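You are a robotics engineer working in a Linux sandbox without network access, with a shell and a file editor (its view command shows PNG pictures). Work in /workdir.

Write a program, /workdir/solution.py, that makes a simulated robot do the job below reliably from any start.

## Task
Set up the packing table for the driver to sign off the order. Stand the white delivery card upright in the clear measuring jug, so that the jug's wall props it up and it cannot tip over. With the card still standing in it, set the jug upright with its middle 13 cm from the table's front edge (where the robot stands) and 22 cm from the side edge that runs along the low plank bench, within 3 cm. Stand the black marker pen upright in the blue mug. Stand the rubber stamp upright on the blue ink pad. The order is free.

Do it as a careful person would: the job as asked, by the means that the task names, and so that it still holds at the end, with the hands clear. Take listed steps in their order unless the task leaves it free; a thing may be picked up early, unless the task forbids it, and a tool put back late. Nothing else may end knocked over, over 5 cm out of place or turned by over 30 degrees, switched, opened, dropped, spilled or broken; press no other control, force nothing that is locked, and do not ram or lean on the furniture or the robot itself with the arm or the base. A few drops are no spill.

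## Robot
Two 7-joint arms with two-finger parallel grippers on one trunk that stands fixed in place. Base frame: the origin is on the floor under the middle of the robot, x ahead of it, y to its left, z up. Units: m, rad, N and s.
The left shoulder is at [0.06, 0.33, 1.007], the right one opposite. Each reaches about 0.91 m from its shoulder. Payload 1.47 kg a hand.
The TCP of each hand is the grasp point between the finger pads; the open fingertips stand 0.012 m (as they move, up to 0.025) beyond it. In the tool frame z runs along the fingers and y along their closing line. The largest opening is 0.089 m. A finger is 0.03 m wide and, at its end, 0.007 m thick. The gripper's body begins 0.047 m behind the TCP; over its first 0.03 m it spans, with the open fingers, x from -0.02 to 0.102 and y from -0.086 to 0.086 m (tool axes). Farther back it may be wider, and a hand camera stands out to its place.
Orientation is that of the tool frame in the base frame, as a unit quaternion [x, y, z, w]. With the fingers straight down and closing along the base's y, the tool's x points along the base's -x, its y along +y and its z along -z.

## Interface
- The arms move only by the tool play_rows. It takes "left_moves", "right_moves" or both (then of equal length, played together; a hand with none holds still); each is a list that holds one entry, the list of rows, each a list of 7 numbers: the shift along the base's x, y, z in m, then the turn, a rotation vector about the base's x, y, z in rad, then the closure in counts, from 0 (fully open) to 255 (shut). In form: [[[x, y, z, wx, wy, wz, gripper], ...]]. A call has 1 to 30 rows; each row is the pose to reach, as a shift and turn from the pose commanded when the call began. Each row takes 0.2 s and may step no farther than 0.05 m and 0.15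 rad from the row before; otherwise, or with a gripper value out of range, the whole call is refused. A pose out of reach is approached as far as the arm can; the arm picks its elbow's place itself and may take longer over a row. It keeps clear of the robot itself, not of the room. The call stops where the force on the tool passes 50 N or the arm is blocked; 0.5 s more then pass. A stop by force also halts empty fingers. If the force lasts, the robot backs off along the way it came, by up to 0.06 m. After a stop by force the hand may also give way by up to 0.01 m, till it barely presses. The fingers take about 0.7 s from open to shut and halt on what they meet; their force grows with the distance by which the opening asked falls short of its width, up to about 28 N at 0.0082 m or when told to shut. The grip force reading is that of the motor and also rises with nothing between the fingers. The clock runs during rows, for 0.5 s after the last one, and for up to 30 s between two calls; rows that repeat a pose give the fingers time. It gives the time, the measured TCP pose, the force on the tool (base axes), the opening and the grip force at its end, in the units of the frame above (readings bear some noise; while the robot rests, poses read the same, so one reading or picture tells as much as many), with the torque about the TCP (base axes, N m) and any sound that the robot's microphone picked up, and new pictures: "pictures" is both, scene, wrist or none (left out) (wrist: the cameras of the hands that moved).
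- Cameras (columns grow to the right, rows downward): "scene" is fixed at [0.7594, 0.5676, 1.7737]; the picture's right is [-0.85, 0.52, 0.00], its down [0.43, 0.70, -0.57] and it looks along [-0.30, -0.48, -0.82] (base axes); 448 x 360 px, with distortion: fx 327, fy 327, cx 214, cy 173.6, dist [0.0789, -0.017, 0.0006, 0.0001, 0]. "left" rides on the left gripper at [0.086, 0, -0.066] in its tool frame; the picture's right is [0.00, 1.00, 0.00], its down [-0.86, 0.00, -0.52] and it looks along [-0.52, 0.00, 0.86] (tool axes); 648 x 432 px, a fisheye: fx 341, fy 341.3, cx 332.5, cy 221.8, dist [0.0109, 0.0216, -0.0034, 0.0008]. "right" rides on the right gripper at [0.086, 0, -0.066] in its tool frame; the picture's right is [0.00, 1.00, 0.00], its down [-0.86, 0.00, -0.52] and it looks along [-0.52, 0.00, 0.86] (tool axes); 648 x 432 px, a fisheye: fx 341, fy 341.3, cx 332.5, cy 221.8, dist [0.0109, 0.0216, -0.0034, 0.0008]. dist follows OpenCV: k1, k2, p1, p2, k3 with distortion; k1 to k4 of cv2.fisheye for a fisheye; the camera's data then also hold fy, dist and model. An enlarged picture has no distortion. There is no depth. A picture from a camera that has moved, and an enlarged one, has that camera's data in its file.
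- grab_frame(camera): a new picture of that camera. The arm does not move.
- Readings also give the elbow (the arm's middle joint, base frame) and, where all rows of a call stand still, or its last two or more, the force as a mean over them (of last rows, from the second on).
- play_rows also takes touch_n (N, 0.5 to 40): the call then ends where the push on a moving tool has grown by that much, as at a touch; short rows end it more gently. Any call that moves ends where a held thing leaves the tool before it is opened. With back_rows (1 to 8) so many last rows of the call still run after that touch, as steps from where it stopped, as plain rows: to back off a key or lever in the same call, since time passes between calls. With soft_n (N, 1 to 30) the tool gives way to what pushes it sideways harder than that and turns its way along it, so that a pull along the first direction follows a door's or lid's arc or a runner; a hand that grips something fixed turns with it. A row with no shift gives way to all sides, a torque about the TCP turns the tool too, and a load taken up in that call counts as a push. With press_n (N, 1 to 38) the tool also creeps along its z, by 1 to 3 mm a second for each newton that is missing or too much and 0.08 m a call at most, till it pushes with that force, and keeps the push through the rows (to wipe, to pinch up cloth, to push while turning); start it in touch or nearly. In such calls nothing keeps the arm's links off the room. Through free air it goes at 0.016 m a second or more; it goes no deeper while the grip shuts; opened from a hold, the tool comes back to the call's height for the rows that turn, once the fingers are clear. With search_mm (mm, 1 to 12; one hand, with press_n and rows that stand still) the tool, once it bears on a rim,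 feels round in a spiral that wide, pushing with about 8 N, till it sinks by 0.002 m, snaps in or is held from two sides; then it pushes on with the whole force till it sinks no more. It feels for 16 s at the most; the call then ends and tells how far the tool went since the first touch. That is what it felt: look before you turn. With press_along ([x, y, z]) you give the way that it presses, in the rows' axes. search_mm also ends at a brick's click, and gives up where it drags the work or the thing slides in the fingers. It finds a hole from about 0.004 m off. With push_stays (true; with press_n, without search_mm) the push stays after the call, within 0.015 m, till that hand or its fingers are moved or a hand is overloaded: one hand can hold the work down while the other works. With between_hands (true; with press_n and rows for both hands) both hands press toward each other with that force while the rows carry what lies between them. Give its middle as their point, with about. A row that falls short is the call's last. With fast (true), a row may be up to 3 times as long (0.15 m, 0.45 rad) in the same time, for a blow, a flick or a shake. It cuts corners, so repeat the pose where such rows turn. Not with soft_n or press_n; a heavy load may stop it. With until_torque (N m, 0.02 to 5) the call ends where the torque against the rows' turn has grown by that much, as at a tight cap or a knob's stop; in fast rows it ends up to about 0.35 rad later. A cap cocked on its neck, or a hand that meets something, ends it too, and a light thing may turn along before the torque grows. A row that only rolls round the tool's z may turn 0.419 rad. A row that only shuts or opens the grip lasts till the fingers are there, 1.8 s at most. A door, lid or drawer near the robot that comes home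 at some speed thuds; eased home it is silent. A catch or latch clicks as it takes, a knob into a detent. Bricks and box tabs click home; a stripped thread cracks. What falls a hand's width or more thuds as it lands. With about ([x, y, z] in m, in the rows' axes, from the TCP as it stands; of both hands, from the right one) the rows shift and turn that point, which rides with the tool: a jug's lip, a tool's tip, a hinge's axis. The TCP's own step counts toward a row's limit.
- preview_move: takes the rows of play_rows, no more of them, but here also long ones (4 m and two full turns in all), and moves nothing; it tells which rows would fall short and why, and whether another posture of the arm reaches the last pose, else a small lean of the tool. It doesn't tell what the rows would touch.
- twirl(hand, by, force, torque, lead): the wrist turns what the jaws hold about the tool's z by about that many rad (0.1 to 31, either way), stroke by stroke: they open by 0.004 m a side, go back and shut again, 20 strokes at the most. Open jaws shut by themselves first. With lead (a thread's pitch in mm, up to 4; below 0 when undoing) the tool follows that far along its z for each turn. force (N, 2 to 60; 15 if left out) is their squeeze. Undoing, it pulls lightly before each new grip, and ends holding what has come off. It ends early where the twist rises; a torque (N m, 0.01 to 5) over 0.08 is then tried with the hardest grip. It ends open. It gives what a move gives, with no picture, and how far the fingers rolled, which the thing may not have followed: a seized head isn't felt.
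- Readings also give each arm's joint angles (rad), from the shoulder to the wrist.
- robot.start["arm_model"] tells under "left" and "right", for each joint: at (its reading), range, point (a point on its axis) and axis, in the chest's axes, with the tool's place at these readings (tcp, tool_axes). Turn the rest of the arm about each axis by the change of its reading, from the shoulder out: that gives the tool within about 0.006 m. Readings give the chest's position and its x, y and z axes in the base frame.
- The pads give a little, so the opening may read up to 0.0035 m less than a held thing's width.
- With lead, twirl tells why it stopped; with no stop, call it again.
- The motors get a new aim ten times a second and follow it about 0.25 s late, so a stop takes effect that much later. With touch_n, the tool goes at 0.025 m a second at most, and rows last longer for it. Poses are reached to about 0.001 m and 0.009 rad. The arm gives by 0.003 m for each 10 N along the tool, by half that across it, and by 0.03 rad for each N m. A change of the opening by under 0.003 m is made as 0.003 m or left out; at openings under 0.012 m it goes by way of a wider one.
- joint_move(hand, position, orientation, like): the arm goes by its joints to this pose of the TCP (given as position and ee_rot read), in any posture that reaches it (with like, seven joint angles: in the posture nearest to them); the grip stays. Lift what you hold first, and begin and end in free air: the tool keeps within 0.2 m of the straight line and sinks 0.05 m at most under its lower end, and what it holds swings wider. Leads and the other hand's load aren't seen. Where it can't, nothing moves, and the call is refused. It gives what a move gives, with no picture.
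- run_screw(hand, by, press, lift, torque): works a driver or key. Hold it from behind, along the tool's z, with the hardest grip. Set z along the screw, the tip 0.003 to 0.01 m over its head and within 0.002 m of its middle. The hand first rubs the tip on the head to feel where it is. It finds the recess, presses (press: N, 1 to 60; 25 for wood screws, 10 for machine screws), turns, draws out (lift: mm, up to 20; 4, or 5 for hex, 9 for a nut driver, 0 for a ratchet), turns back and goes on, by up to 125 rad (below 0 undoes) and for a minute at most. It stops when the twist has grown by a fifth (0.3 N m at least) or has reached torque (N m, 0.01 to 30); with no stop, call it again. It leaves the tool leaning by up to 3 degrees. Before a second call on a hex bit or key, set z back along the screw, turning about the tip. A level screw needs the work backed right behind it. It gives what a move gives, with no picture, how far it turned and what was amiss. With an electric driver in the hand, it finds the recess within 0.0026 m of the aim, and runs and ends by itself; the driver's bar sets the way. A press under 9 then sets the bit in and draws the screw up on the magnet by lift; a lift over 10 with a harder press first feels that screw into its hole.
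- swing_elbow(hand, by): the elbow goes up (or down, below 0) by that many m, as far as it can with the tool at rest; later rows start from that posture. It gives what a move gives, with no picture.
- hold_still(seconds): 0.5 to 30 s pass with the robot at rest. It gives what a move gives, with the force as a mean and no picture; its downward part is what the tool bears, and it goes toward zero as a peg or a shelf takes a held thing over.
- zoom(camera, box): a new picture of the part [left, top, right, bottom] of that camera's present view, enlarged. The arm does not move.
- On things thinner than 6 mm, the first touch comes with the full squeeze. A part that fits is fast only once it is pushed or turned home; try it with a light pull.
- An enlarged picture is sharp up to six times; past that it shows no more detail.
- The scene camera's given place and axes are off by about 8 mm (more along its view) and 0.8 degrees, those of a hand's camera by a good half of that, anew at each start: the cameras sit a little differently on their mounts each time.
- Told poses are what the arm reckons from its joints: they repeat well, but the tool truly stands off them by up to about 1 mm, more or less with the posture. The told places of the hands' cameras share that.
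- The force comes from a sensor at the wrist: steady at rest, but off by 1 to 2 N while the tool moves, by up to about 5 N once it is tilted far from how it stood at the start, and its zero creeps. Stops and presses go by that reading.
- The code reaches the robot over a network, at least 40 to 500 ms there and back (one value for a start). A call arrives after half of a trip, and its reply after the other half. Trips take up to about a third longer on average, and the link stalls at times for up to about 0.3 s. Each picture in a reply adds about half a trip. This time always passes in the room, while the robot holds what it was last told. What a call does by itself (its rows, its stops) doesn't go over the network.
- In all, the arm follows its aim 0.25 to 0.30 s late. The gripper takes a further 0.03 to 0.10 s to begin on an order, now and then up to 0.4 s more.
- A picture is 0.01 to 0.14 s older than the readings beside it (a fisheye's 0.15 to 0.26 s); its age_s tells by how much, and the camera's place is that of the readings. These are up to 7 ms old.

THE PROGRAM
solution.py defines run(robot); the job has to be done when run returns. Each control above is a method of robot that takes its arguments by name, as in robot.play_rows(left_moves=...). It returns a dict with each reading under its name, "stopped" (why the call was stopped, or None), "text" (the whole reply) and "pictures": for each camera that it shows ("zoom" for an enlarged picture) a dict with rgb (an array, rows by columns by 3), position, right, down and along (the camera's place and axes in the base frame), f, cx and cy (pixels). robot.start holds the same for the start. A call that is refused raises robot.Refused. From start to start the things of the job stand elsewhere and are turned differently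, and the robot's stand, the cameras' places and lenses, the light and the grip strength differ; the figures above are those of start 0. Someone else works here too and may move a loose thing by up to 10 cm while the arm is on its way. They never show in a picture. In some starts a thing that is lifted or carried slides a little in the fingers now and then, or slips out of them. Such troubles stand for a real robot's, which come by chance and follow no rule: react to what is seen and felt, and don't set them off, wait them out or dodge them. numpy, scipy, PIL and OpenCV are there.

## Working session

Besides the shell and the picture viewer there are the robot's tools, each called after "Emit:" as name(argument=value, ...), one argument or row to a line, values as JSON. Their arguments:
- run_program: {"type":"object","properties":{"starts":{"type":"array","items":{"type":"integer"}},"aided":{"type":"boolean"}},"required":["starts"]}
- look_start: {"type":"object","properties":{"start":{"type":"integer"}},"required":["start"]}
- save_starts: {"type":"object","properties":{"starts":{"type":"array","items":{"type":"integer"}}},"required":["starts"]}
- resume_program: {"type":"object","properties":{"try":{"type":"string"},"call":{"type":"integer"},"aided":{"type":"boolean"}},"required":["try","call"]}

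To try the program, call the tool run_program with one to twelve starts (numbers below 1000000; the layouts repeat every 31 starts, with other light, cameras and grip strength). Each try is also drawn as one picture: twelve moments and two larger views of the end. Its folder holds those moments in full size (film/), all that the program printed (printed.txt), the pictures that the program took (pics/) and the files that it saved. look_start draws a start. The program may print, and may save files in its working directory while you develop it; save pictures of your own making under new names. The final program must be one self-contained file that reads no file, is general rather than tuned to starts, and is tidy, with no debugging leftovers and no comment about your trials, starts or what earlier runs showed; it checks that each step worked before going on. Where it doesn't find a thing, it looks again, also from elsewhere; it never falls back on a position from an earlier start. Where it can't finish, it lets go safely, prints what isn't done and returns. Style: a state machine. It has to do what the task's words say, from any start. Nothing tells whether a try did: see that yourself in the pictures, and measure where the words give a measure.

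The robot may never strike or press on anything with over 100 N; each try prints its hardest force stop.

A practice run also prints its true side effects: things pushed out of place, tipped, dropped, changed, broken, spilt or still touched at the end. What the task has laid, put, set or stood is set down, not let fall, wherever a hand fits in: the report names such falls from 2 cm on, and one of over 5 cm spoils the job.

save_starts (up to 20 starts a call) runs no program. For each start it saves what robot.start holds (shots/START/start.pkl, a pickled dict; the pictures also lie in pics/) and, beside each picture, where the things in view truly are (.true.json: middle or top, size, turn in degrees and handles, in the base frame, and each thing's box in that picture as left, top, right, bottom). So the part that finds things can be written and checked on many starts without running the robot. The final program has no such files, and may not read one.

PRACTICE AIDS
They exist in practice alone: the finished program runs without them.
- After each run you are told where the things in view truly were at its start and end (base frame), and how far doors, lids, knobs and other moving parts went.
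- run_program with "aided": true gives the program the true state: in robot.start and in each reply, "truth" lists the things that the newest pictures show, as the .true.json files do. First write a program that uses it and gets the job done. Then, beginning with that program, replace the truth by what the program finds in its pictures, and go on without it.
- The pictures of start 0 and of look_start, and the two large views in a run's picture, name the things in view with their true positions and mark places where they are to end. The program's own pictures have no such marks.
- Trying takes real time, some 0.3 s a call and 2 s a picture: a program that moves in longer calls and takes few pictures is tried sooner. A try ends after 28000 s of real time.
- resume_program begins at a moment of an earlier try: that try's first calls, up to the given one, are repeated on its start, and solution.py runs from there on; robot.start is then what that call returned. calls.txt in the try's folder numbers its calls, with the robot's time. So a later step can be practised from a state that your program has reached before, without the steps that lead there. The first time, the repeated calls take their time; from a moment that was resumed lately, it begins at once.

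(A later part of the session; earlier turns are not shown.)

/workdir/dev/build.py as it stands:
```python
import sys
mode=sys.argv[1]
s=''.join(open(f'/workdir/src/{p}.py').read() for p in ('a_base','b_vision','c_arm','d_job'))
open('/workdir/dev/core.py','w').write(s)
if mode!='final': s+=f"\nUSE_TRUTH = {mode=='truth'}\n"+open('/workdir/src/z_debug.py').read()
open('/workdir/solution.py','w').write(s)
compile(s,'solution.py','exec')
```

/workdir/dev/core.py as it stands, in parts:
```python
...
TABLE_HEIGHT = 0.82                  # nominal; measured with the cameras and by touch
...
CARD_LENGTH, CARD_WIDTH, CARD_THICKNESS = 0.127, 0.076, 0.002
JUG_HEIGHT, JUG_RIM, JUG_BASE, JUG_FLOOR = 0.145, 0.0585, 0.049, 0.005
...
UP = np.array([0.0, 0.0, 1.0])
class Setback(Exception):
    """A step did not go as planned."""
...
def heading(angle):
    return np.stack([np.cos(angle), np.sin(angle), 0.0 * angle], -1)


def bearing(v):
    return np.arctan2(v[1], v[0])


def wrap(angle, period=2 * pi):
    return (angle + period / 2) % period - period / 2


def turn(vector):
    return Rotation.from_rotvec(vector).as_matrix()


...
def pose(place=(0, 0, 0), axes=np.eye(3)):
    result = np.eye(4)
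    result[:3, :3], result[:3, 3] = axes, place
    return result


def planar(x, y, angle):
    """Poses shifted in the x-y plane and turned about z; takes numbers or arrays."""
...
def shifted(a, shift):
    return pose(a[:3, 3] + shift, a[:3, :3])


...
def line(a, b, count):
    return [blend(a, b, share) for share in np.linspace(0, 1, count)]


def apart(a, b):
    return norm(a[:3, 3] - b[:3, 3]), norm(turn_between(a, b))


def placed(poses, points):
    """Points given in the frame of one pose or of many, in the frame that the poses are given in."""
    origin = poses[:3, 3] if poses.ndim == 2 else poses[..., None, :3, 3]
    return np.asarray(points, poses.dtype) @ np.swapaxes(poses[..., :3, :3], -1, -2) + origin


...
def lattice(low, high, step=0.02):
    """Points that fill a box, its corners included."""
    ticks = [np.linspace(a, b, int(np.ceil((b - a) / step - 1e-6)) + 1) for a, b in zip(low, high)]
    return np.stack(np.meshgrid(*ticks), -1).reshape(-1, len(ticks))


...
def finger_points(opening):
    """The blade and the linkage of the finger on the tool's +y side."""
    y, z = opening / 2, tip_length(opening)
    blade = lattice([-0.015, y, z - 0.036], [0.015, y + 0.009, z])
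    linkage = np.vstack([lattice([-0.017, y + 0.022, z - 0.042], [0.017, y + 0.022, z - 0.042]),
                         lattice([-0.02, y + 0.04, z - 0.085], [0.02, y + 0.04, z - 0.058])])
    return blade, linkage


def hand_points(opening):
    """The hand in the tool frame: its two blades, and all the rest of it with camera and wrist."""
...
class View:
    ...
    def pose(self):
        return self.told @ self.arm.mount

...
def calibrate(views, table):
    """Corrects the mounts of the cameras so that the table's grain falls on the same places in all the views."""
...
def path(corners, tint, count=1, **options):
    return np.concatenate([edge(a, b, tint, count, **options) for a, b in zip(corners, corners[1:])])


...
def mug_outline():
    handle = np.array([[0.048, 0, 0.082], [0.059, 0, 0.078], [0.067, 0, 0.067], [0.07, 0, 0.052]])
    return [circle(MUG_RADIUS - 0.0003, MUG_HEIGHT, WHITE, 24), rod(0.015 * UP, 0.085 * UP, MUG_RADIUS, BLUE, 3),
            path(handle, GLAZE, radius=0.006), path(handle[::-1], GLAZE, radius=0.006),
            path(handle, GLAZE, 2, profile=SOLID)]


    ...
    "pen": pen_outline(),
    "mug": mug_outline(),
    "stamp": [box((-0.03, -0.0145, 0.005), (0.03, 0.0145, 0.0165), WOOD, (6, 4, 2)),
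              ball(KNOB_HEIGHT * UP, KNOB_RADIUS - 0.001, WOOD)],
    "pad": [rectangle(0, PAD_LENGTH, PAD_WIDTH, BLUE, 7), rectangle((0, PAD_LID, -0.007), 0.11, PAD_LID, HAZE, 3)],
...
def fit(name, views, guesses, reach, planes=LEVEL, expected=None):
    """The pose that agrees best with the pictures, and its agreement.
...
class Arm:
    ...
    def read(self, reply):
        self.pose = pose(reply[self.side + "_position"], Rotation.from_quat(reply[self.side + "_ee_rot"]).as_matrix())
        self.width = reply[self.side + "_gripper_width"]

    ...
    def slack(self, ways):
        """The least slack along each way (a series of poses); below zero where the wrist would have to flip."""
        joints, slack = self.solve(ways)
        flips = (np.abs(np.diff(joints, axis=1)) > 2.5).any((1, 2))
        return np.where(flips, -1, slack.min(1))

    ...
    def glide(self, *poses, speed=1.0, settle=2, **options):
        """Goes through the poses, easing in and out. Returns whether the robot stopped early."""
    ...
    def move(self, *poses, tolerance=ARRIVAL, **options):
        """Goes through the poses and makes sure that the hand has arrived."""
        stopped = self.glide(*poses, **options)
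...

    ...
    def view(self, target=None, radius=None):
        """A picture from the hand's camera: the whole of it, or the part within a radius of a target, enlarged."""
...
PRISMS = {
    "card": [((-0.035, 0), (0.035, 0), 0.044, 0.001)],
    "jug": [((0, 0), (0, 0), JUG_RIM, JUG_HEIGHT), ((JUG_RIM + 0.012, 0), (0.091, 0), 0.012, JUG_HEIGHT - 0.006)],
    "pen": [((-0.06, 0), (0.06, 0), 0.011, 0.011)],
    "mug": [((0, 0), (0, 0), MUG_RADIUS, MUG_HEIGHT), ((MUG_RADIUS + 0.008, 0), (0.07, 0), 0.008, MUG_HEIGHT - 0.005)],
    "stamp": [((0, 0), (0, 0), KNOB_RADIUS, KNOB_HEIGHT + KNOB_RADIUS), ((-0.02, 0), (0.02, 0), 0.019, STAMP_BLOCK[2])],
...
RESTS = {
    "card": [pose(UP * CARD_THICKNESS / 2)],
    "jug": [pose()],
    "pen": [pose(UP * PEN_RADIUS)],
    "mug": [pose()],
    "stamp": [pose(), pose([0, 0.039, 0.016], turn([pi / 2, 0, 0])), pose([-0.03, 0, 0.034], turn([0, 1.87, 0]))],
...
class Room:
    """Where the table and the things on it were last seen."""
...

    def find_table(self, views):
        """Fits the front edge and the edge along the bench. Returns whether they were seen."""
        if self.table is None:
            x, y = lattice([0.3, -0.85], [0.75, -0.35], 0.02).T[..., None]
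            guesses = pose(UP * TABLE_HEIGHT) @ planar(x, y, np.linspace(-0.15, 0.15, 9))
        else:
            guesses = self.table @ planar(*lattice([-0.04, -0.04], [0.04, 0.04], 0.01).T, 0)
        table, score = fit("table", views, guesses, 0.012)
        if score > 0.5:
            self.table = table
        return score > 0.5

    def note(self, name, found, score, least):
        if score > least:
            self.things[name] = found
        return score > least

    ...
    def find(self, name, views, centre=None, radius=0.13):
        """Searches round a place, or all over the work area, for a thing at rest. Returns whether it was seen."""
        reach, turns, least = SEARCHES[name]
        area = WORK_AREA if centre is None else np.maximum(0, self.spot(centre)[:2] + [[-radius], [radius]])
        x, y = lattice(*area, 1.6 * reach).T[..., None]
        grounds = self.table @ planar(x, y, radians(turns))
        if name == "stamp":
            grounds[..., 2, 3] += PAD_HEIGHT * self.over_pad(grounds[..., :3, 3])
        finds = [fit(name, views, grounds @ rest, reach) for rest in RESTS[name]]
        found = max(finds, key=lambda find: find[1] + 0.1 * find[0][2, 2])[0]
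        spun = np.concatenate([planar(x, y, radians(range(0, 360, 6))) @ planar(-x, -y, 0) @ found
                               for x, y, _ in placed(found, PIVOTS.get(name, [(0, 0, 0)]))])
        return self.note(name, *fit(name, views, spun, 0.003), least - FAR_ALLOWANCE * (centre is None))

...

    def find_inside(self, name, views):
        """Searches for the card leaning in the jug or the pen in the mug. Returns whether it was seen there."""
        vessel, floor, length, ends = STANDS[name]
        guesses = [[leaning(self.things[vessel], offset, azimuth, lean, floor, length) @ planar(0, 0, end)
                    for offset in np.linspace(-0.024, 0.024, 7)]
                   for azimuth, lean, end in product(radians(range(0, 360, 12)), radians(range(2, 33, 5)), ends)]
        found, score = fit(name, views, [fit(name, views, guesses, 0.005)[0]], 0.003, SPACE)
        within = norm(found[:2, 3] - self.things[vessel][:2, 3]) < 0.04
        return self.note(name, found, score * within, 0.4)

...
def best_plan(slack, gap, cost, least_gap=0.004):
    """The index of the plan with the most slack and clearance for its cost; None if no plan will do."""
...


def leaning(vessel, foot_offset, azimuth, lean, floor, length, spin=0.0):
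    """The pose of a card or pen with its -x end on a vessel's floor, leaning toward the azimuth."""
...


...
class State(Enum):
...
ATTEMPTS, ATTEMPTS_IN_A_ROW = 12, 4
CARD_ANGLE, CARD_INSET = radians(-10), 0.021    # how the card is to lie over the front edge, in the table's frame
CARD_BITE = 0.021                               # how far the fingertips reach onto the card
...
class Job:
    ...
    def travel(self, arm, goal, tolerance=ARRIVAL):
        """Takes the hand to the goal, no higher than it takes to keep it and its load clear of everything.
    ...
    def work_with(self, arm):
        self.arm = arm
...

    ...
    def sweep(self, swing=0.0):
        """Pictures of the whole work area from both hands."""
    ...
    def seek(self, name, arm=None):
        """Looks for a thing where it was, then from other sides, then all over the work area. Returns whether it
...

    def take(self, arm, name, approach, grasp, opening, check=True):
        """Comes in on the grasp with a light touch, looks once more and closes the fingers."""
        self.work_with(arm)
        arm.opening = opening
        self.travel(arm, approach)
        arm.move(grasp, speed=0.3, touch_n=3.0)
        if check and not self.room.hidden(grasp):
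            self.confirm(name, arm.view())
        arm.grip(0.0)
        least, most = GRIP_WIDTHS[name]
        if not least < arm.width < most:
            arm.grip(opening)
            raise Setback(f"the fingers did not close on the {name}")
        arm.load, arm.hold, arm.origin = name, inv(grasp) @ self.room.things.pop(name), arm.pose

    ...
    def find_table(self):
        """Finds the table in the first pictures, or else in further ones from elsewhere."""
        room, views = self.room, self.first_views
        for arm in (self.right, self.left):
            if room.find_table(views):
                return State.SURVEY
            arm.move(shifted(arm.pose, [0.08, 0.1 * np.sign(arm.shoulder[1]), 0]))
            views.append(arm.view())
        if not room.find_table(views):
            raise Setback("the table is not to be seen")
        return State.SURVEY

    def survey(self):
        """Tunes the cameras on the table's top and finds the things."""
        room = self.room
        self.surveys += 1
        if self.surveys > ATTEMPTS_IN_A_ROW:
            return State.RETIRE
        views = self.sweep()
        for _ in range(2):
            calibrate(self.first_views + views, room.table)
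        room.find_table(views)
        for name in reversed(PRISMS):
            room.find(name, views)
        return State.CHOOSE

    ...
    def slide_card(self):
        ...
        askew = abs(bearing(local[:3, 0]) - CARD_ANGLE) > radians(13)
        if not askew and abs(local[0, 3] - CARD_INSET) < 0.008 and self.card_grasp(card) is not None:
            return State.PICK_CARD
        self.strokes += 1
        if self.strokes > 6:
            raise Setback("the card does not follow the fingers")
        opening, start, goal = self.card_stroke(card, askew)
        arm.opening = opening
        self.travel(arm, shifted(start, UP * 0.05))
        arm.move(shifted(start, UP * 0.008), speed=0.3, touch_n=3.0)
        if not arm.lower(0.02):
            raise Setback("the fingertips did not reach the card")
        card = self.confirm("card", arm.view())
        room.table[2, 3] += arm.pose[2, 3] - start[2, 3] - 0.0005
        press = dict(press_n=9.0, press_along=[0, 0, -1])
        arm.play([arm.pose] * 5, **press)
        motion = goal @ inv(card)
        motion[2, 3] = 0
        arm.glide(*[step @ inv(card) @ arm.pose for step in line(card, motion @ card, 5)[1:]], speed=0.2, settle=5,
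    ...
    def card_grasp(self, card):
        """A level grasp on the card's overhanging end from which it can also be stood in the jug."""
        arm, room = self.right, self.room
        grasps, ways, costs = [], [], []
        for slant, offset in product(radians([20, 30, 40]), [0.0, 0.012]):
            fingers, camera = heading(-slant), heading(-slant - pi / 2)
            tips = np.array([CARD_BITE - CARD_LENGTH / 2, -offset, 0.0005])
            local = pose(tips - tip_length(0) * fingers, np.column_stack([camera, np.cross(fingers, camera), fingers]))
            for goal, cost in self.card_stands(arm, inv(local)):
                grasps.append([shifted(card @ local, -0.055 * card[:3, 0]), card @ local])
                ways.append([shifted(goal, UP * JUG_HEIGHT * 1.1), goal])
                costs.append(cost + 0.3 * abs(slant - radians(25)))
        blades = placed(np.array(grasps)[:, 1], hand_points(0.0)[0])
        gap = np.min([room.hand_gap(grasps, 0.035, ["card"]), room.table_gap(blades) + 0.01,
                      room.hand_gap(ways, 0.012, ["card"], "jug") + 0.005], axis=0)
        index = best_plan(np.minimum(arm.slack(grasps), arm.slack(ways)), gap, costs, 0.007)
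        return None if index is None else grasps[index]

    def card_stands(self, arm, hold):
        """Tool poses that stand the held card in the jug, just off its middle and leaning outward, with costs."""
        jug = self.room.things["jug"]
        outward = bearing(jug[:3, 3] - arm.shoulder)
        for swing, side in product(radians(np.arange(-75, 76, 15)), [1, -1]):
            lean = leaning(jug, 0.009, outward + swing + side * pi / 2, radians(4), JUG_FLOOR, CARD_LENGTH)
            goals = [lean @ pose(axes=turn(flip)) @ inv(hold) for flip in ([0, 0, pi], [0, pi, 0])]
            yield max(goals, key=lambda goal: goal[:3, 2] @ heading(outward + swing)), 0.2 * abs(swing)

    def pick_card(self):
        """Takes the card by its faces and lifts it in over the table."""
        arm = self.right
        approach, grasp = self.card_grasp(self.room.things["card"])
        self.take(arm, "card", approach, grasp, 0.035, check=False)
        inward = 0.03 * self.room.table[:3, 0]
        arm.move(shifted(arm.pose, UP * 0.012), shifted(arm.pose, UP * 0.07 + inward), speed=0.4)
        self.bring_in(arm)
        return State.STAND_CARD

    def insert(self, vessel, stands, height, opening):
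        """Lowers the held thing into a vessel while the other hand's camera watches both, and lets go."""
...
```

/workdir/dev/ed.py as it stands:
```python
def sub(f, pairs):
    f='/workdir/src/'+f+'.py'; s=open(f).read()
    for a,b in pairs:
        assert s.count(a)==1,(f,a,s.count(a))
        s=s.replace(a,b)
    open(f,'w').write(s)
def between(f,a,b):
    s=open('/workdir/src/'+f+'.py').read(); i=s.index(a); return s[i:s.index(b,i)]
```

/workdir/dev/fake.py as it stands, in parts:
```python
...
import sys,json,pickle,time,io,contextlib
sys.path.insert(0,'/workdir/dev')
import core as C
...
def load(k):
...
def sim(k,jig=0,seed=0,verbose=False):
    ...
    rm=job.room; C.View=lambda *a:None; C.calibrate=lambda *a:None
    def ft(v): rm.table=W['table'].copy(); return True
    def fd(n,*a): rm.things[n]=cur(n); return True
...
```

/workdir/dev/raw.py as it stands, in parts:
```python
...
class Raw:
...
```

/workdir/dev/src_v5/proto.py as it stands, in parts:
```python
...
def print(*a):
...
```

```bash
cd /workdir && cat > /tmp/e1.py <<'EOF'
import sys; sys.path.insert(0,'/workdir/dev')
from ed import *
sub('a_base',[("""lattice([-0.02, y + 0.04, z - 0.085], [0.02, y + 0.04, z - 0.058])])""","""lattice([-0.02, y + 0.045, z - 0.085], [0.02, y + 0.045, z - 0.058])])""")])
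sub('b_vision',[("""    "mug": mug_outline(),
""","""    "mug": mug_outline(),
    "mug's body": mug_outline()[:2],
""")])
sub('c_arm',[(between('c_arm','    def find_table(self, views):','    def note(self'),'''    def find_table(self, views, least):
        """Searches for the front edge and the edge along the bench. Returns whether they were seen."""
        x, y = lattice([0.3, -0.85], [0.75, -0.35], 0.02).T[..., None]
        table, score = fit("table", views, pose(UP * TABLE_HEIGHT) @ planar(x, y, np.linspace(-0.15, 0.15, 9)), 0.012)
        if score > least:
            self.table = table
        return score > least

'''),
("""        finds = [fit(name, views, grounds @ rest, reach) for rest in RESTS[name]]
""","""        finds = [fit("mug's body" if name == "mug" else name, views, grounds @ rest, reach) for rest in RESTS[name]]
""")])
sub('d_job',[("""            if room.find_table(views):
                return State.SURVEY""","""            if room.find_table(views, 0.4):
                return State.SURVEY"""),
("""        if not room.find_table(views):
            raise""","""        if not room.find_table(views, 0.4):
            raise"""),
('''        """Finds the table in the first pictures, or else in further ones from elsewhere."""''','''        """Finds the table roughly in the first pictures, or else in further ones from elsewhere."""'''),
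('''        """Tunes the cameras on the table's top and finds the things."""''','''        """Tunes the cameras on the table's top, measures its edges from close by and finds the things."""'''),
("""        views = self.sweep()
        for _ in range(2):
            calibrate(self.first_views + views, room.table)
        room.find_table(views)
""","""        presumed, views = room.table, self.sweep(0.2 * (self.surveys - 1))
        for _ in range(2):
            calibrate(self.first_views + views, presumed)
        if not room.find_table(views, 0.6) or apart(presumed, room.table)[0] > 0.05:
            raise Setback("the table's edges are not where they seemed to be")
"""),
("""            for goal, cost in self.card_stands(arm, inv(local)):""","""            for goal, cost in self.card_stands(arm, inv(local), [0]):"""),
(between('d_job','    def card_stands(self','    def pick_card'),'''    def card_stands(self, arm, hold, skews=(0, -0.07, 0.07)):
        """Tool poses that stand the held card in the jug, just off its middle and leaning outward, with costs. The
        card may come down a little on one corner, which makes up for a turn between the pads."""
        jug = self.room.things["jug"]
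        outward = bearing(jug[:3, 3] - arm.shoulder)
        for swing, side, skew in product(radians(np.arange(-75, 76, 15)), [1, -1], skews):
            lean = leaning(jug, 0.009, outward + swing + side * pi / 2, radians(4), JUG_FLOOR, CARD_LENGTH)
            goals = [lean @ planar(0, 0, skew) @ pose(axes=turn(flip)) @ inv(hold) for flip in ([0, 0, pi], [0, pi, 0])]
            yield max(goals, key=lambda goal: goal[:3, 2] @ heading(outward + swing)), 0.2 * abs(swing) + 8 * abs(skew)

'''),
(between('d_job','    def take(self, arm','        if check and not'),'''    def come_in(self, arm, approach, goal):
        """Brings the empty hand in on a goal with a light touch.

        Near a vessel it first stops above the rim, looks whether the mug still stands where it did, and comes
        straight down from there.
        """
        room = self.room
        near = [name for name in ("jug", "mug")
                if name in room.things and norm(room.things[name][:2, 3] - goal[:2, 3]) < NEIGHBOURHOOD]
        tips = placed(approach, hand_points(arm.opening)[0])[:, 2].min() - room.table[2, 3]
        lifts = np.linspace(0, max([0] + [PRISMS[name][0][3] + 0.015 - tips for name in near]), 5)
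        ways = np.array([line(shifted(approach, UP * lift), approach, 3) for lift in lifts])
        above = ways[best_plan(arm.slack(ways), np.ones(5), -np.linspace(0, 1, 5)) or 0, 0]
        self.travel(arm, above)
        try:
            if "mug" in near and room.has_moved("mug", arm.view()):
                raise Setback("the mug has been moved")
            arm.move(approach, goal, speed=0.3, touch_n=3.0)
        except Setback:
            arm.glide(above, speed=0.5)
            for name in near:
                self.seek(name)
            raise

    def take(self, arm, name, approach, grasp, opening, check=True):
        """Comes in on the grasp, looks once more and closes the fingers."""
        self.work_with(arm)
        arm.opening = opening
        self.come_in(arm, approach, grasp)
'''),
("""        self.travel(arm, shifted(start, UP * 0.05))
        arm.move(shifted(start, UP * 0.008), speed=0.3, touch_n=3.0)
""","""        self.come_in(arm, shifted(start, UP * 0.05), shifted(start, UP * 0.008))
"""),
("""CARD_ANGLE, CARD_INSET =""","""NEIGHBOURHOOD = 0.2                             # a vessel this near to the hand's goal may get in its way
CARD_ANGLE, CARD_INSET ="""),
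])
sub('c_arm',[('''    def find_inside(self''','''    def has_moved(self, name, view):
        """Whether the picture shows a thing away from where it was; if so, it is taken to be there."""
        before = self.things[name]
        if self.find(name, [view], before[:3, 3]) and apart(before, self.things[name])[0] < 0.012:
            self.things[name] = before
        return self.things[name] is not before

    def find_inside(self''')])
EOF
python3 /tmp/e1.py && python3 dev/build.py final
sed -i 's/def ft(v): rm.table/def ft(v,l): rm.table/; s/def ft(v,l): rm.table=W\[.table.\].copy(); return True/def ft(v,l): rm.table=W["table"].copy(); return True/' dev/fake.py && grep -n "def ft" dev/fake.py
export OMP_NUM_THREADS=1; (time python3 dev/fake.py 0 0 $(seq 0 15) > /tmp/f1.txt 2>&1 &  python3 dev/fake.py 0 0 $(seq 16 30) > /tmp/f2.txt 2>&1; wait); cat /tmp/f1.txt /tmp/f2.txt | cut -c1-260
```

```text
58:    def ft(v,l): rm.table=W["table"].copy(); return True
Traceback (most recent call last):
  File "/workdir/dev/fake.py", line 84, in <module>
    for k in (map(int,sys.argv[3:]) if len(sys.argv)>3 else range(31)): sim(k,jig,seed)
                                                                        ~~~^^^^^^^^^^^^
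  File "/workdir/dev/fake.py", line 74, in sim
    with contextlib.redirect_stdout(buf): job.run()
                                          ~~~~~~~^^
  File "/workdir/dev/core.py", line 785, in run
    state = getattr(self, state.name.lower())()
  File "/workdir/dev/core.py", line 976, in find_table
    if room.find_table(views):
       ~~~~~~~~~~~~~~~^^^^^^^
TypeError: sim.<locals>.ft() missing 1 required positional argument: 'l'
Traceback (most recent call last):
  File "/workdir/dev/fake.py", line 84, in <module>
    for k in (map(int,sys.argv[3:]) if len(sys.argv)>3 else range(31)): sim(k,jig,seed)
                                                                        ~~~^^^^^^^^^^^^
  File "/workdir/dev/fake.py", line 74, in sim
    with contextlib.redirect_stdout(buf): job.run()
                                          ~~~~~~~^^
  File "/workdir/dev/core.py", line 785, in run
    state = getattr(self, state.name.lower())()
  File "/workdir/dev/core.py", line 976, in find_table
    if room.find_table(views):
       ~~~~~~~~~~~~~~~^^^^^^^
TypeError: sim.<locals>.ft() missing 1 required positional argument: 'l'Traceback (most recent call last):
  File "/tmp/e1.py", line 8, in <module>
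    sub('c_arm',[(between('c_arm','    def find_table(self, views):','    def note(self'),'''    def find_table(self, views, least):
                  ~~~~~~~^^^^^^^^^^^^^^^^^^^^^^^^^^^^^^^^^^^^^^^^^^^^^^^^^^^^^^^^^^^^^^^^
  File "/workdir/dev/ed.py", line 8, in between
    s=open('/workdir/src/'+f+'.py').read(); i=s.index(a); return s[i:s.index(b,i)]
                                              ~~~~~~~^^^
ValueError: substring not found

real	0m1.453s
user	0m0.511s
sys	0m0.146s
```

```bash
cd /workdir && python3 - <<'EOF'
s=open('/tmp/e1.py').read()
i=s.index("sub('a_base'"); j=s.index("sub('c_arm'")
s=s[:i]+s[j:].replace("'c_arm'","'d_job'")
open('/tmp/e2.py','w').write(s)
EOF
python3 /tmp/e2.py && python3 dev/build.py final
export OMP_NUM_THREADS=1; (time (python3 dev/fake.py 0 0 $(seq 0 15) > /tmp/f1.txt 2>&1 &  python3 dev/fake.py 0 0 $(seq 16 30) > /tmp/f2.txt 2>&1; wait)); cat /tmp/f1.txt /tmp/f2.txt | cut -c1-260
```

```text
0 4  | 
1 4  | 
2 4  | 
3 4  | 
4 4  | 
5 4  | 
6 4  | 
7 4  | 
8 4 travel(0.19,0.030) | 
9 4  | 
10 4  | 
11 4  | 
12 4  | 
13 4 pick_pen(0.13,0.006) come_in(0.13,1.000) | 
14 4  | 
15 4  | 
16 4  | 
17 4  | 
18 4  | 
19 4  | 
20 4 come_in(0.19,1.000) | 
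21 4  | 
22 4  | 
23 4  | 
24 4  | 
25 4  | 
26 4 travel(0.16,0.031) | 
27 4  | 
28 4  | 
29 4  | 
30 4  | 
real	2m15.900s
user	3m44.097s
sys	0m4.543s
```

```bash
cd /workdir && export OMP_NUM_THREADS=1; cat > /tmp/t17.py <<'EOF'
import sys; sys.path.insert(0,'/workdir/dev')
from raw import *
_f=C.fit
def spy(*x,**k):
    r=_f(*x,**k); spy.log.append(r); return r
C.fit=spy
for run,ns in (('034_start159',(133,158,161,163,196,198,200)),('034_start165',(176,178,180,192,194,203,205,208))):
    R=Raw(run); room=Room(); room.table=R.table; M=R.W['mug']
    for n in ns:
        v=R.view(n,'left'); spy.log=[]; ok=room.find('mug',[v],M[:3,3])
        print(run[-3:],n,ok,' '.join('%.2f(%.0fmm %.0f)'%(s,1e3*norm(P[:2,3]-M[:2,3]),np.degrees(wrap(bearing(P[:3,0])-bearing(M[:3,0])))) for P,s in spy.log))
EOF
python3 /tmp/t17.py > /tmp/o1.txt 2>&1 & (cat dev/t_mug.py | head -30; cat dev/t_handle.py | head -30); wait; cat /tmp/o1.txt
```

```text
"""old and new mug outline: score and position error by context; false finds"""
import sys; sys.path.insert(0,'/workdir/dev')
from t_in import *
h=np.array([[0.05, 0, 0.078], [0.07, 0, 0.066], [0.07, 0, 0.045]]); NEW=C.OUTLINES['mug']
OLD=np.concatenate([NEW[:30],rod(*h[:2], 0.0065, BLUE, 4), rod(*h[1:], 0.0065, BLUE, 2)])
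o={}
for r in sum((runs(a) for a in sys.argv[1:]),[]):
    R=load(r); room=Room(); room.table=R.table
    for d in R.L:
        T=d['truth']; c=d['ctx']; P=tpose(T,'mug')
        if 'watch' in c and 'pen' in c: k='watch'
        elif 'seek' in c and 'sweep' not in c: k='seek'
        else: continue
        v=R.view(d); p=placed(inv(v.pose),P[:3,3]+.06*UP)
        centred=p[2]>.995*norm(p)
        if k=='seek' and p[2]<.99*norm(p): continue
        for m,O in (('old',OLD),('new',NEW)):
            C.OUTLINES['mug']=O; C.fit=spy; room.things={}; room.find('mug',[v],P[:3,3])
            if k=='watch' or centred: o.setdefault((k,m),[]).append((last[1],1e3*norm(last[0][:2,3]-P[:2,3]),r[-2:],c))
            def away(name,views,g,reach,*x):
                g=np.asarray(g)
                if g.ndim==4: g=g[norm(g[:,0,:2,3]-P[:2,3],axis=1)>.06]
                return spy(name,views,g,reach,*x)
            C.fit=away; room.things={}; room.find('mug',[v],P[:3,3])
            if norm(last[0][:2,3]-P[:2,3])>.02: o.setdefault(('false',m),[]).append((-last[1],0,r[-2:],c))
for k in sorted(o): print(k,' '.join('%.2f(%.1f)'%x[:2] for x in sorted(o[k])[:22]), sorted(o[k])[0][2:])
"""mug handle yaw errors in unaided runs"""
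import sys; sys.path.insert(0,'/workdir/dev')
from raw import *
names=[os.path.basename(p) for a in sys.argv[1:] for p in sorted(glob.glob('/workdir/runs/'+a))]
tot={}
for r in names:
    R=Raw(r); room=Room(); room.table=R.table; M=R.W['mug']; out=[]
    def err(V,c):
        room.things={}
        if not room.find('mug',V,M[:3,3],.02): return None
        F=room.things['mug']
        if norm(F[:2,3]-M[:2,3])>.012: return None
        e=abs(np.degrees(wrap(bearing(F[:3,0])-bearing(M[:3,0])))); tot.setdefault(c,[]).append(e); return e
    out.append('sweep %s'%(lambda e:'-' if e is None else '%.0f'%e)(err([R.view(x) for x in R.files[2:8]],'sweep')))
    for f in R.files[8:]:
        if 'zoom' not in f: continue
        d=json.load(open(f[:-4]+'.json')); ray=M[:3,3]+.06*UP-d['position']
        if unit(ray)@d['along']<.965: continue
        c='top' if -unit(ray)[2]>.93 else 'slant'
        e=err([R.view(f,'left' if d['position'][1]>.0 else 'right')],c)
        out.append('%s%s:%s'%(c[0],os.path.basename(f)[:3],'-' if e is None else '%.0f'%e))
    print(r,' '.join(out),flush=True)
for c in tot: print(c,len(tot[c]),'over 20 deg:',sum(e>20 for e in tot[c]))
159 133 True 0.71(1mm 142) 0.77(2mm 0)
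159 158 True 0.74(3mm 138) 0.74(2mm -1)
159 161 True 0.62(2mm 132) 0.71(2mm -0)
159 163 True 0.66(3mm 148) 0.69(3mm 0)
159 196 True 0.74(2mm 152) 0.75(1mm -1)
159 198 True 0.63(2mm 131) 0.71(1mm -0)
159 200 True 0.67(3mm 148) 0.69(3mm 0)
165 176 True 0.75(2mm -75) 0.81(1mm -1)
165 178 True 0.71(1mm -77) 0.72(1mm -1)
165 180 True 0.74(2mm -81) 0.76(2mm 3)
165 192 True 0.77(2mm -88) 0.82(1mm -0)
165 194 True 0.71(1mm -75) 0.72(1mm -1)
165 203 True 0.75(2mm -74) 0.80(1mm 0)
165 205 True 0.71(1mm -76) 0.73(1mm -1)
165 208 True 0.75(2mm -81) 0.76(2mm -1)
```

```bash
cd /workdir && export OMP_NUM_THREADS=1; cat > dev/t_moved.py <<'EOF'
"""close whole pictures: would has_moved raise a false alarm?"""
import sys; sys.path.insert(0,'/workdir/dev')
from raw import *
names=[os.path.basename(p) for a in sys.argv[1:] for p in sorted(glob.glob('/workdir/runs/'+a))]
_f=C.fit
def spy(*x,**k):
    spy.r=_f(*x,**k); return spy.r
C.fit=spy
false=[]; true=[]
for r in names:
    R=Raw(r); room=Room(); room.table=R.table; M=R.W['mug']; out=[]
    for f in R.files[8:]:
        if 'zoom' in f: continue
        d=json.load(open(f[:-4]+'.json'))
        if norm(M[:2,3]-d['position'][:2])>.33 or d['position'][2]>1.12: continue
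        room.things={'mug':M}; a=room.has_moved('mug',R.view(f,width=.05)); P,s=spy.r; e=norm(P[:2,3]-M[:2,3])
        (false if e>.012 else true).append(s)
        out.append('%s:%.2f(%.0f)%s'%(os.path.basename(f)[:3],s,1e3*e,'ALARM'*a))
    print(r[-3:],' '.join(out),flush=True)
print('false',len(false),np.sort(false)[::-1][:15].round(2)); print('true',len(true),np.sort(true).round(2))
EOF
python3 dev/t_moved.py '030_*' '029_*' > /tmp/o1.txt 2>&1 & python3 dev/t_moved.py '033_*' '034_*' > /tmp/o2.txt 2>&1; wait; cat /tmp/o1.txt /tmp/o2.txt
```

```text
134 094:0.39(164) 120:0.82(6) 143:0.11(81)
135 095:0.29(143) 117:0.38(1) 127:0.41(3) 138:0.41(1) 148:0.56(101) 154:0.26(163) 176:0.11(146)
136 116:0.30(155) 136:0.59(2) 141:0.49(1)
137 092:0.30(143) 113:0.00(140) 118:0.37(117) 144:0.33(157)
138 127:0.16(166) 148:0.26(170) 152:0.00(178) 174:0.14(125)
139 129:0.05(166) 151:0.80(1) 155:0.62(2) 178:0.14(126)
140 139:0.16(154) 164:0.37(172) 188:0.43(145) 193:0.33(124) 217:0.47(85) 221:0.28(125) 243:0.31(55) 302:0.22(137) 306:0.36(172)
141 091:0.22(150) 114:0.22(131) 118:0.40(91) 142:0.05(165)
142 104:0.17(140) 124:0.39(1) 129:0.39(60) 153:0.18(105)
143 103:0.40(120) 126:0.59(163) 132:0.42(136) 155:0.11(158)
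144 118:0.42(125) 122:0.36(186) 146:0.16(131)
145 081:0.37(86) 108:0.49(165) 132:0.12(118) 142:0.11(145)
128 094:0.23(196) 117:0.25(150) 122:0.40(124) 144:0.09(120)
129 093:0.40(168) 115:0.19(146) 121:0.44(144) 144:0.12(96)
130 092:0.27(174) 113:0.25(113) 119:0.00(184) 143:0.18(97)
131 094:0.09(150) 115:0.46(186) 119:0.43(135) 143:0.11(85)
132 092:0.12(172) 114:0.44(124) 141:0.10(56)
133 093:0.26(138) 115:0.00(184) 121:0.45(123) 144:0.08(149)
false 67 [0.59 0.56 0.49 0.47 0.46 0.45 0.44 0.44 0.43 0.43 0.42 0.42 0.4  0.4  0.4 ]
true 9 [0.38 0.39 0.41 0.41 0.49 0.59 0.62 0.8  0.82]
146 113:0.13(149) 133:0.44(3) 138:0.38(167) 157:0.08(139)
147 092:0.10(129) 113:0.34(159) 135:0.12(128)
148 094:0.04(156) 116:0.34(133) 122:0.08(139)
149 030:0.00(184) 094:0.27(137) 116:0.00(184) 120:0.35(161) 140:0.06(158)
150 102:0.14(148) 123:0.38(100) 128:0.00(184) 145:0.16(97)
151 094:0.26(144) 116:0.25(161) 137:0.08(141)
152 091:0.23(118) 114:0.36(145) 118:0.44(145) 137:0.46(143) 142:0.45(145) 161:0.11(132)
153 091:0.11(140) 112:0.42(150) 116:0.29(170) 133:0.13(139)
154 113:0.25(194) 134:0.19(176) 159:0.00(184)
155 105:0.58(97) 111:0.64(2) 128:0.05(177)
156 080:0.13(162) 102:0.40(132) 107:0.00(184)
157 103:0.01(185) 130:0.36(63) 146:0.09(120)
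158 094:0.13(174) 115:0.57(3) 121:0.15(194) 139:0.14(70)
159 094:0.16(128) 115:0.40(149) 120:0.47(108) 139:0.12(100)
160 094:0.27(143) 117:0.06(157) 130:0.35(134) 135:0.41(148) 161:0.15(54)
161 126:0.29(174) 146:0.28(111) 152:0.00(184) 169:0.23(105)
162 094:0.12(196) 115:0.30(117) 119:0.49(146) 137:0.11(87)
163 162:0.35(131) 185:0.11(127) 267:0.14(187)
164 030:0.00(184) 094:0.30(136) 116:0.02(189) 122:0.42(130) 139:0.09(94)
165 140:0.50(171) 165:0.72(6) 186:0.11(135) 213:0.09(137)
166 094:0.27(138) 116:0.51(109) 122:0.24(133) 139:0.08(143)
167 116:0.24(159) 136:0.53(1) 141:0.40(87) 174:0.06(141)
168 093:0.04(126) 121:0.40(115) 140:0.12(95)
169 093:0.18(168) 115:0.50(156) 137:0.11(42)
false 86 [0.58 0.51 0.5  0.5  0.49 0.47 0.46 0.45 0.44 0.42 0.42 0.41 0.4  0.4  0.4 ]
true 5 [0.44 0.53 0.57 0.64 0.72]
```

```bash
cd /workdir && python3 dev/build.py debug
```

```text
(no output)
```

Emit:
run_program(
  starts=[160,168,163,165],
  aided=true,
)

```text
start 160: the program ran to its end; ended at 480 s after 182 calls; force stops 0; side effects: none; picture: runs/042_start160/film.png
truly, at the start (base frame, m): delivery card middle [0.537, -0.306, 0.821], turned -134.0 degrees; measuring jug middle [0.592, -0.04, 0.892], turned -90.0 degrees; packing table front top [0.585, 0.1, 0.82], turned -90.0 degrees; marker pen middle [0.49, 0.09, 0.829], turned -74.0 degrees; mug middle [0.598, 0.116, 0.867], turned -11.0 degrees; rubber stamp middle [0.535, 0.414, 0.859], turned 19.0 degrees; ink pad top [0.602, 0.267, 0.834], turned 90.0 degrees
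truly, at the end (base frame, m): delivery card middle [0.593, -0.445, 0.885], turned -62.0 degrees; measuring jug middle [0.581, -0.439, 0.892], turned -91.0 degrees; packing table front top [0.585, 0.1, 0.82], turned -90.0 degrees; marker pen middle [0.589, 0.099, 0.895], turned -63.0 degrees; mug middle [0.598, 0.116, 0.867], turned -11.0 degrees; rubber stamp middle [0.603, 0.267, 0.873], turned 90.0 degrees; ink pad top [0.602, 0.267, 0.834], turned 90.0 degrees; ink pad middle [0.566, 0.267, 0.828], turned 90.0 degrees
truly, parts that move: green stapler cover turns from 4 (shut) to 125 (open) degrees: 4.5 at the start, 4.5 to 4.5 on the way, 4.5 at the end; green stapler magazine turns from 14 (shut) to 0 (open) degrees: 14 at the start, 14 to 14 on the way, 14 at the end; black stapler magazine turns from 14 (shut) to 0 (open) degrees: 14 at the start, 14 to 14 on the way, 14 at the end; staple drawer slides from 0 (shut) to 300 (open) mm: 0 at the start, 0 to 0 on the way, 0 at the end; black stapler cover turns from 4 (shut) to 125 (open) degrees: 4.5 at the start, 4.5 to 4.5 on the way, 4.5 at the end
SLIDE_CARD: the card is no longer where it was
STAND_PEN: the pen slipped out of the fingers

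start 168: the program ran to its end; ended at 493 s after 173 calls; force stops 0; side effects: none; picture: runs/042_start168/film.png
truly, at the start (base frame, m): delivery card middle [0.64, -0.256, 0.821], turned 29.0 degrees; measuring jug middle [0.688, -0.089, 0.892], turned -90.0 degrees; packing table front top [0.685, 0.15, 0.82], turned -90.0 degrees; marker pen middle [0.567, 0.031, 0.829], turned 99.0 degrees; mug middle [0.62, 0.178, 0.867], turned -2.0 degrees; rubber stamp middle [0.632, 0.489, 0.859], turned -49.0 degrees; ink pad top [0.682, 0.306, 0.834], turned 83.0 degrees
truly, at the end (base frame, m): delivery card middle [0.686, -0.401, 0.885], turned 98.0 degrees; measuring jug middle [0.679, -0.39, 0.892], turned -105.0 degrees; packing table front top [0.685, 0.15, 0.82], turned -90.0 degrees; marker pen middle [0.615, 0.163, 0.894], turned 133.0 degrees; mug middle [0.62, 0.178, 0.867], turned -2.0 degrees; rubber stamp middle [0.686, 0.301, 0.873], turned -93.0 degrees; ink pad top [0.682, 0.306, 0.834], turned 83.0 degrees
truly, parts that move: green stapler magazine turns from 14 (shut) to 0 (open) degrees: 14 at the start, 14 to 14 on the way, 14 at the end; green stapler cover turns from 4 (shut) to 125 (open) degrees: 4.5 at the start, 4.5 to 4.5 on the way, 4.5 at the end; black stapler magazine turns from 14 (shut) to 0 (open) degrees: 14 at the start, 14 to 14 on the way, 14 at the end; black stapler cover turns from 4 (shut) to 125 (open) degrees: 4.5 at the start, 4.5 to 4.5 on the way, 4.5 at the end; staple drawer slides from 0 (shut) to 300 (open) mm: 0 at the start, 0 to 0 on the way, 0 at the end; label drawer slides from 0 (shut) to 300 (open) mm: 0 at the start, 0 to 0 on the way, 0 at the end
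SURVEY: the table's edges are not where they seemed to be

start 163: the program ran to its end; ended at 767 s after 299 calls; force stops 0; side effects: none; picture: runs/042_start163/film.png
truly, at the start (base frame, m): delivery card middle [0.603, -0.302, 0.821], turned 133.0 degrees; measuring jug middle [0.659, -0.045, 0.892], turned -90.0 degrees; packing table front top [0.635, 0.15, 0.82], turned -90.0 degrees; marker pen middle [0.527, 0.132, 0.829], turned -114.0 degrees; mug middle [0.669, 0.192, 0.867], turned -21.0 degrees; rubber stamp middle [0.637, 0.33, 0.859], turned 78.0 degrees; ink pad top [0.636, 0.479, 0.834], turned 82.0 degrees
truly, at the end (base frame, m): delivery card middle [0.637, -0.389, 0.882], turned -69.0 degrees; measuring jug middle [0.631, -0.389, 0.892], turned -90.0 degrees; packing table front top [0.635, 0.15, 0.82], turned -90.0 degrees; marker pen middle [0.657, 0.189, 0.895], turned -49.0 degrees; mug middle [0.669, 0.192, 0.867], turned -21.0 degrees; rubber stamp middle [0.638, 0.479, 0.873], turned 80.0 degrees; ink pad top [0.636, 0.479, 0.834], turned 82.0 degrees; ink pad middle [0.6, 0.484, 0.828], turned 82.0 degrees
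truly, parts that move: green stapler cover turns from 4 (shut) to 125 (open) degrees: 4.5 at the start, 4.5 to 4.5 on the way, 4.5 at the end; green stapler magazine turns from 14 (shut) to 0 (open) degrees: 14 at the start, 14 to 14 on the way, 14 at the end; black stapler magazine turns from 14 (shut) to 0 (open) degrees: 14 at the start, 14 to 14 on the way, 14 at the end; staple drawer slides from 0 (shut) to 300 (open) mm: 0 at the start, 0 to 0 on the way, 0 at the end; black stapler cover turns from 4 (shut) to 125 (open) degrees: 4.5 at the start, 4.5 to 4.5 on the way, 4.5 at the end; label drawer slides from 0 (shut) to 300 (open) mm: 0 at the start, 0 to 0 on the way, 0 at the end
SLIDE_CARD: the card is no longer where it was

start 165: the program ran to its end; ended at 457 s after 193 calls; force stops 0; side effects: none; picture: runs/042_start165/film.png
truly, at the start (base frame, m): delivery card middle [0.579, -0.337, 0.821], turned -94.0 degrees; measuring jug middle [0.613, -0.08, 0.892], turned -90.0 degrees; packing table front top [0.585, 0.1, 0.82], turned -90.0 degrees; marker pen middle [0.494, 0.008, 0.829], turned 85.0 degrees; mug middle [0.605, 0.103, 0.867], turned 84.0 degrees; rubber stamp middle [0.565, 0.424, 0.859], turned 14.0 degrees; ink pad top [0.662, 0.266, 0.834], turned 11.0 degrees
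truly, at the end (base frame, m): delivery card middle [0.589, -0.449, 0.885], turned 116.0 degrees; measuring jug middle [0.578, -0.442, 0.892], turned -90.0 degrees; packing table front top [0.585, 0.1, 0.82], turned -90.0 degrees; marker pen middle [0.613, 0.067, 0.894], turned 113.0 degrees; mug middle [0.605, 0.103, 0.867], turned 84.0 degrees; rubber stamp middle [0.661, 0.267, 0.873], turned 15.0 degrees; ink pad top [0.662, 0.266, 0.834], turned 11.0 degrees
truly, parts that move: green stapler cover turns from 4 (shut) to 125 (open) degrees: 4.5 at the start, 4.5 to 4.5 on the way, 4.5 at the end; green stapler magazine turns from 14 (shut) to 0 (open) degrees: 14 at the start, 14 to 14 on the way, 14 at the end; black stapler magazine turns from 14 (shut) to 0 (open) degrees: 14 at the start, 14 to 14 on the way, 14 at the end; staple drawer slides from 0 (shut) to 300 (open) mm: 0 at the start, 0 to 0 on the way, 0 at the end; black stapler cover turns from 4 (shut) to 125 (open) degrees: 4.5 at the start, 4.5 to 4.5 on the way, 4.5 at the end
PICK_CARD: the fingers did not close on the card
STAND_PEN: the pen slipped out of the fingers
```

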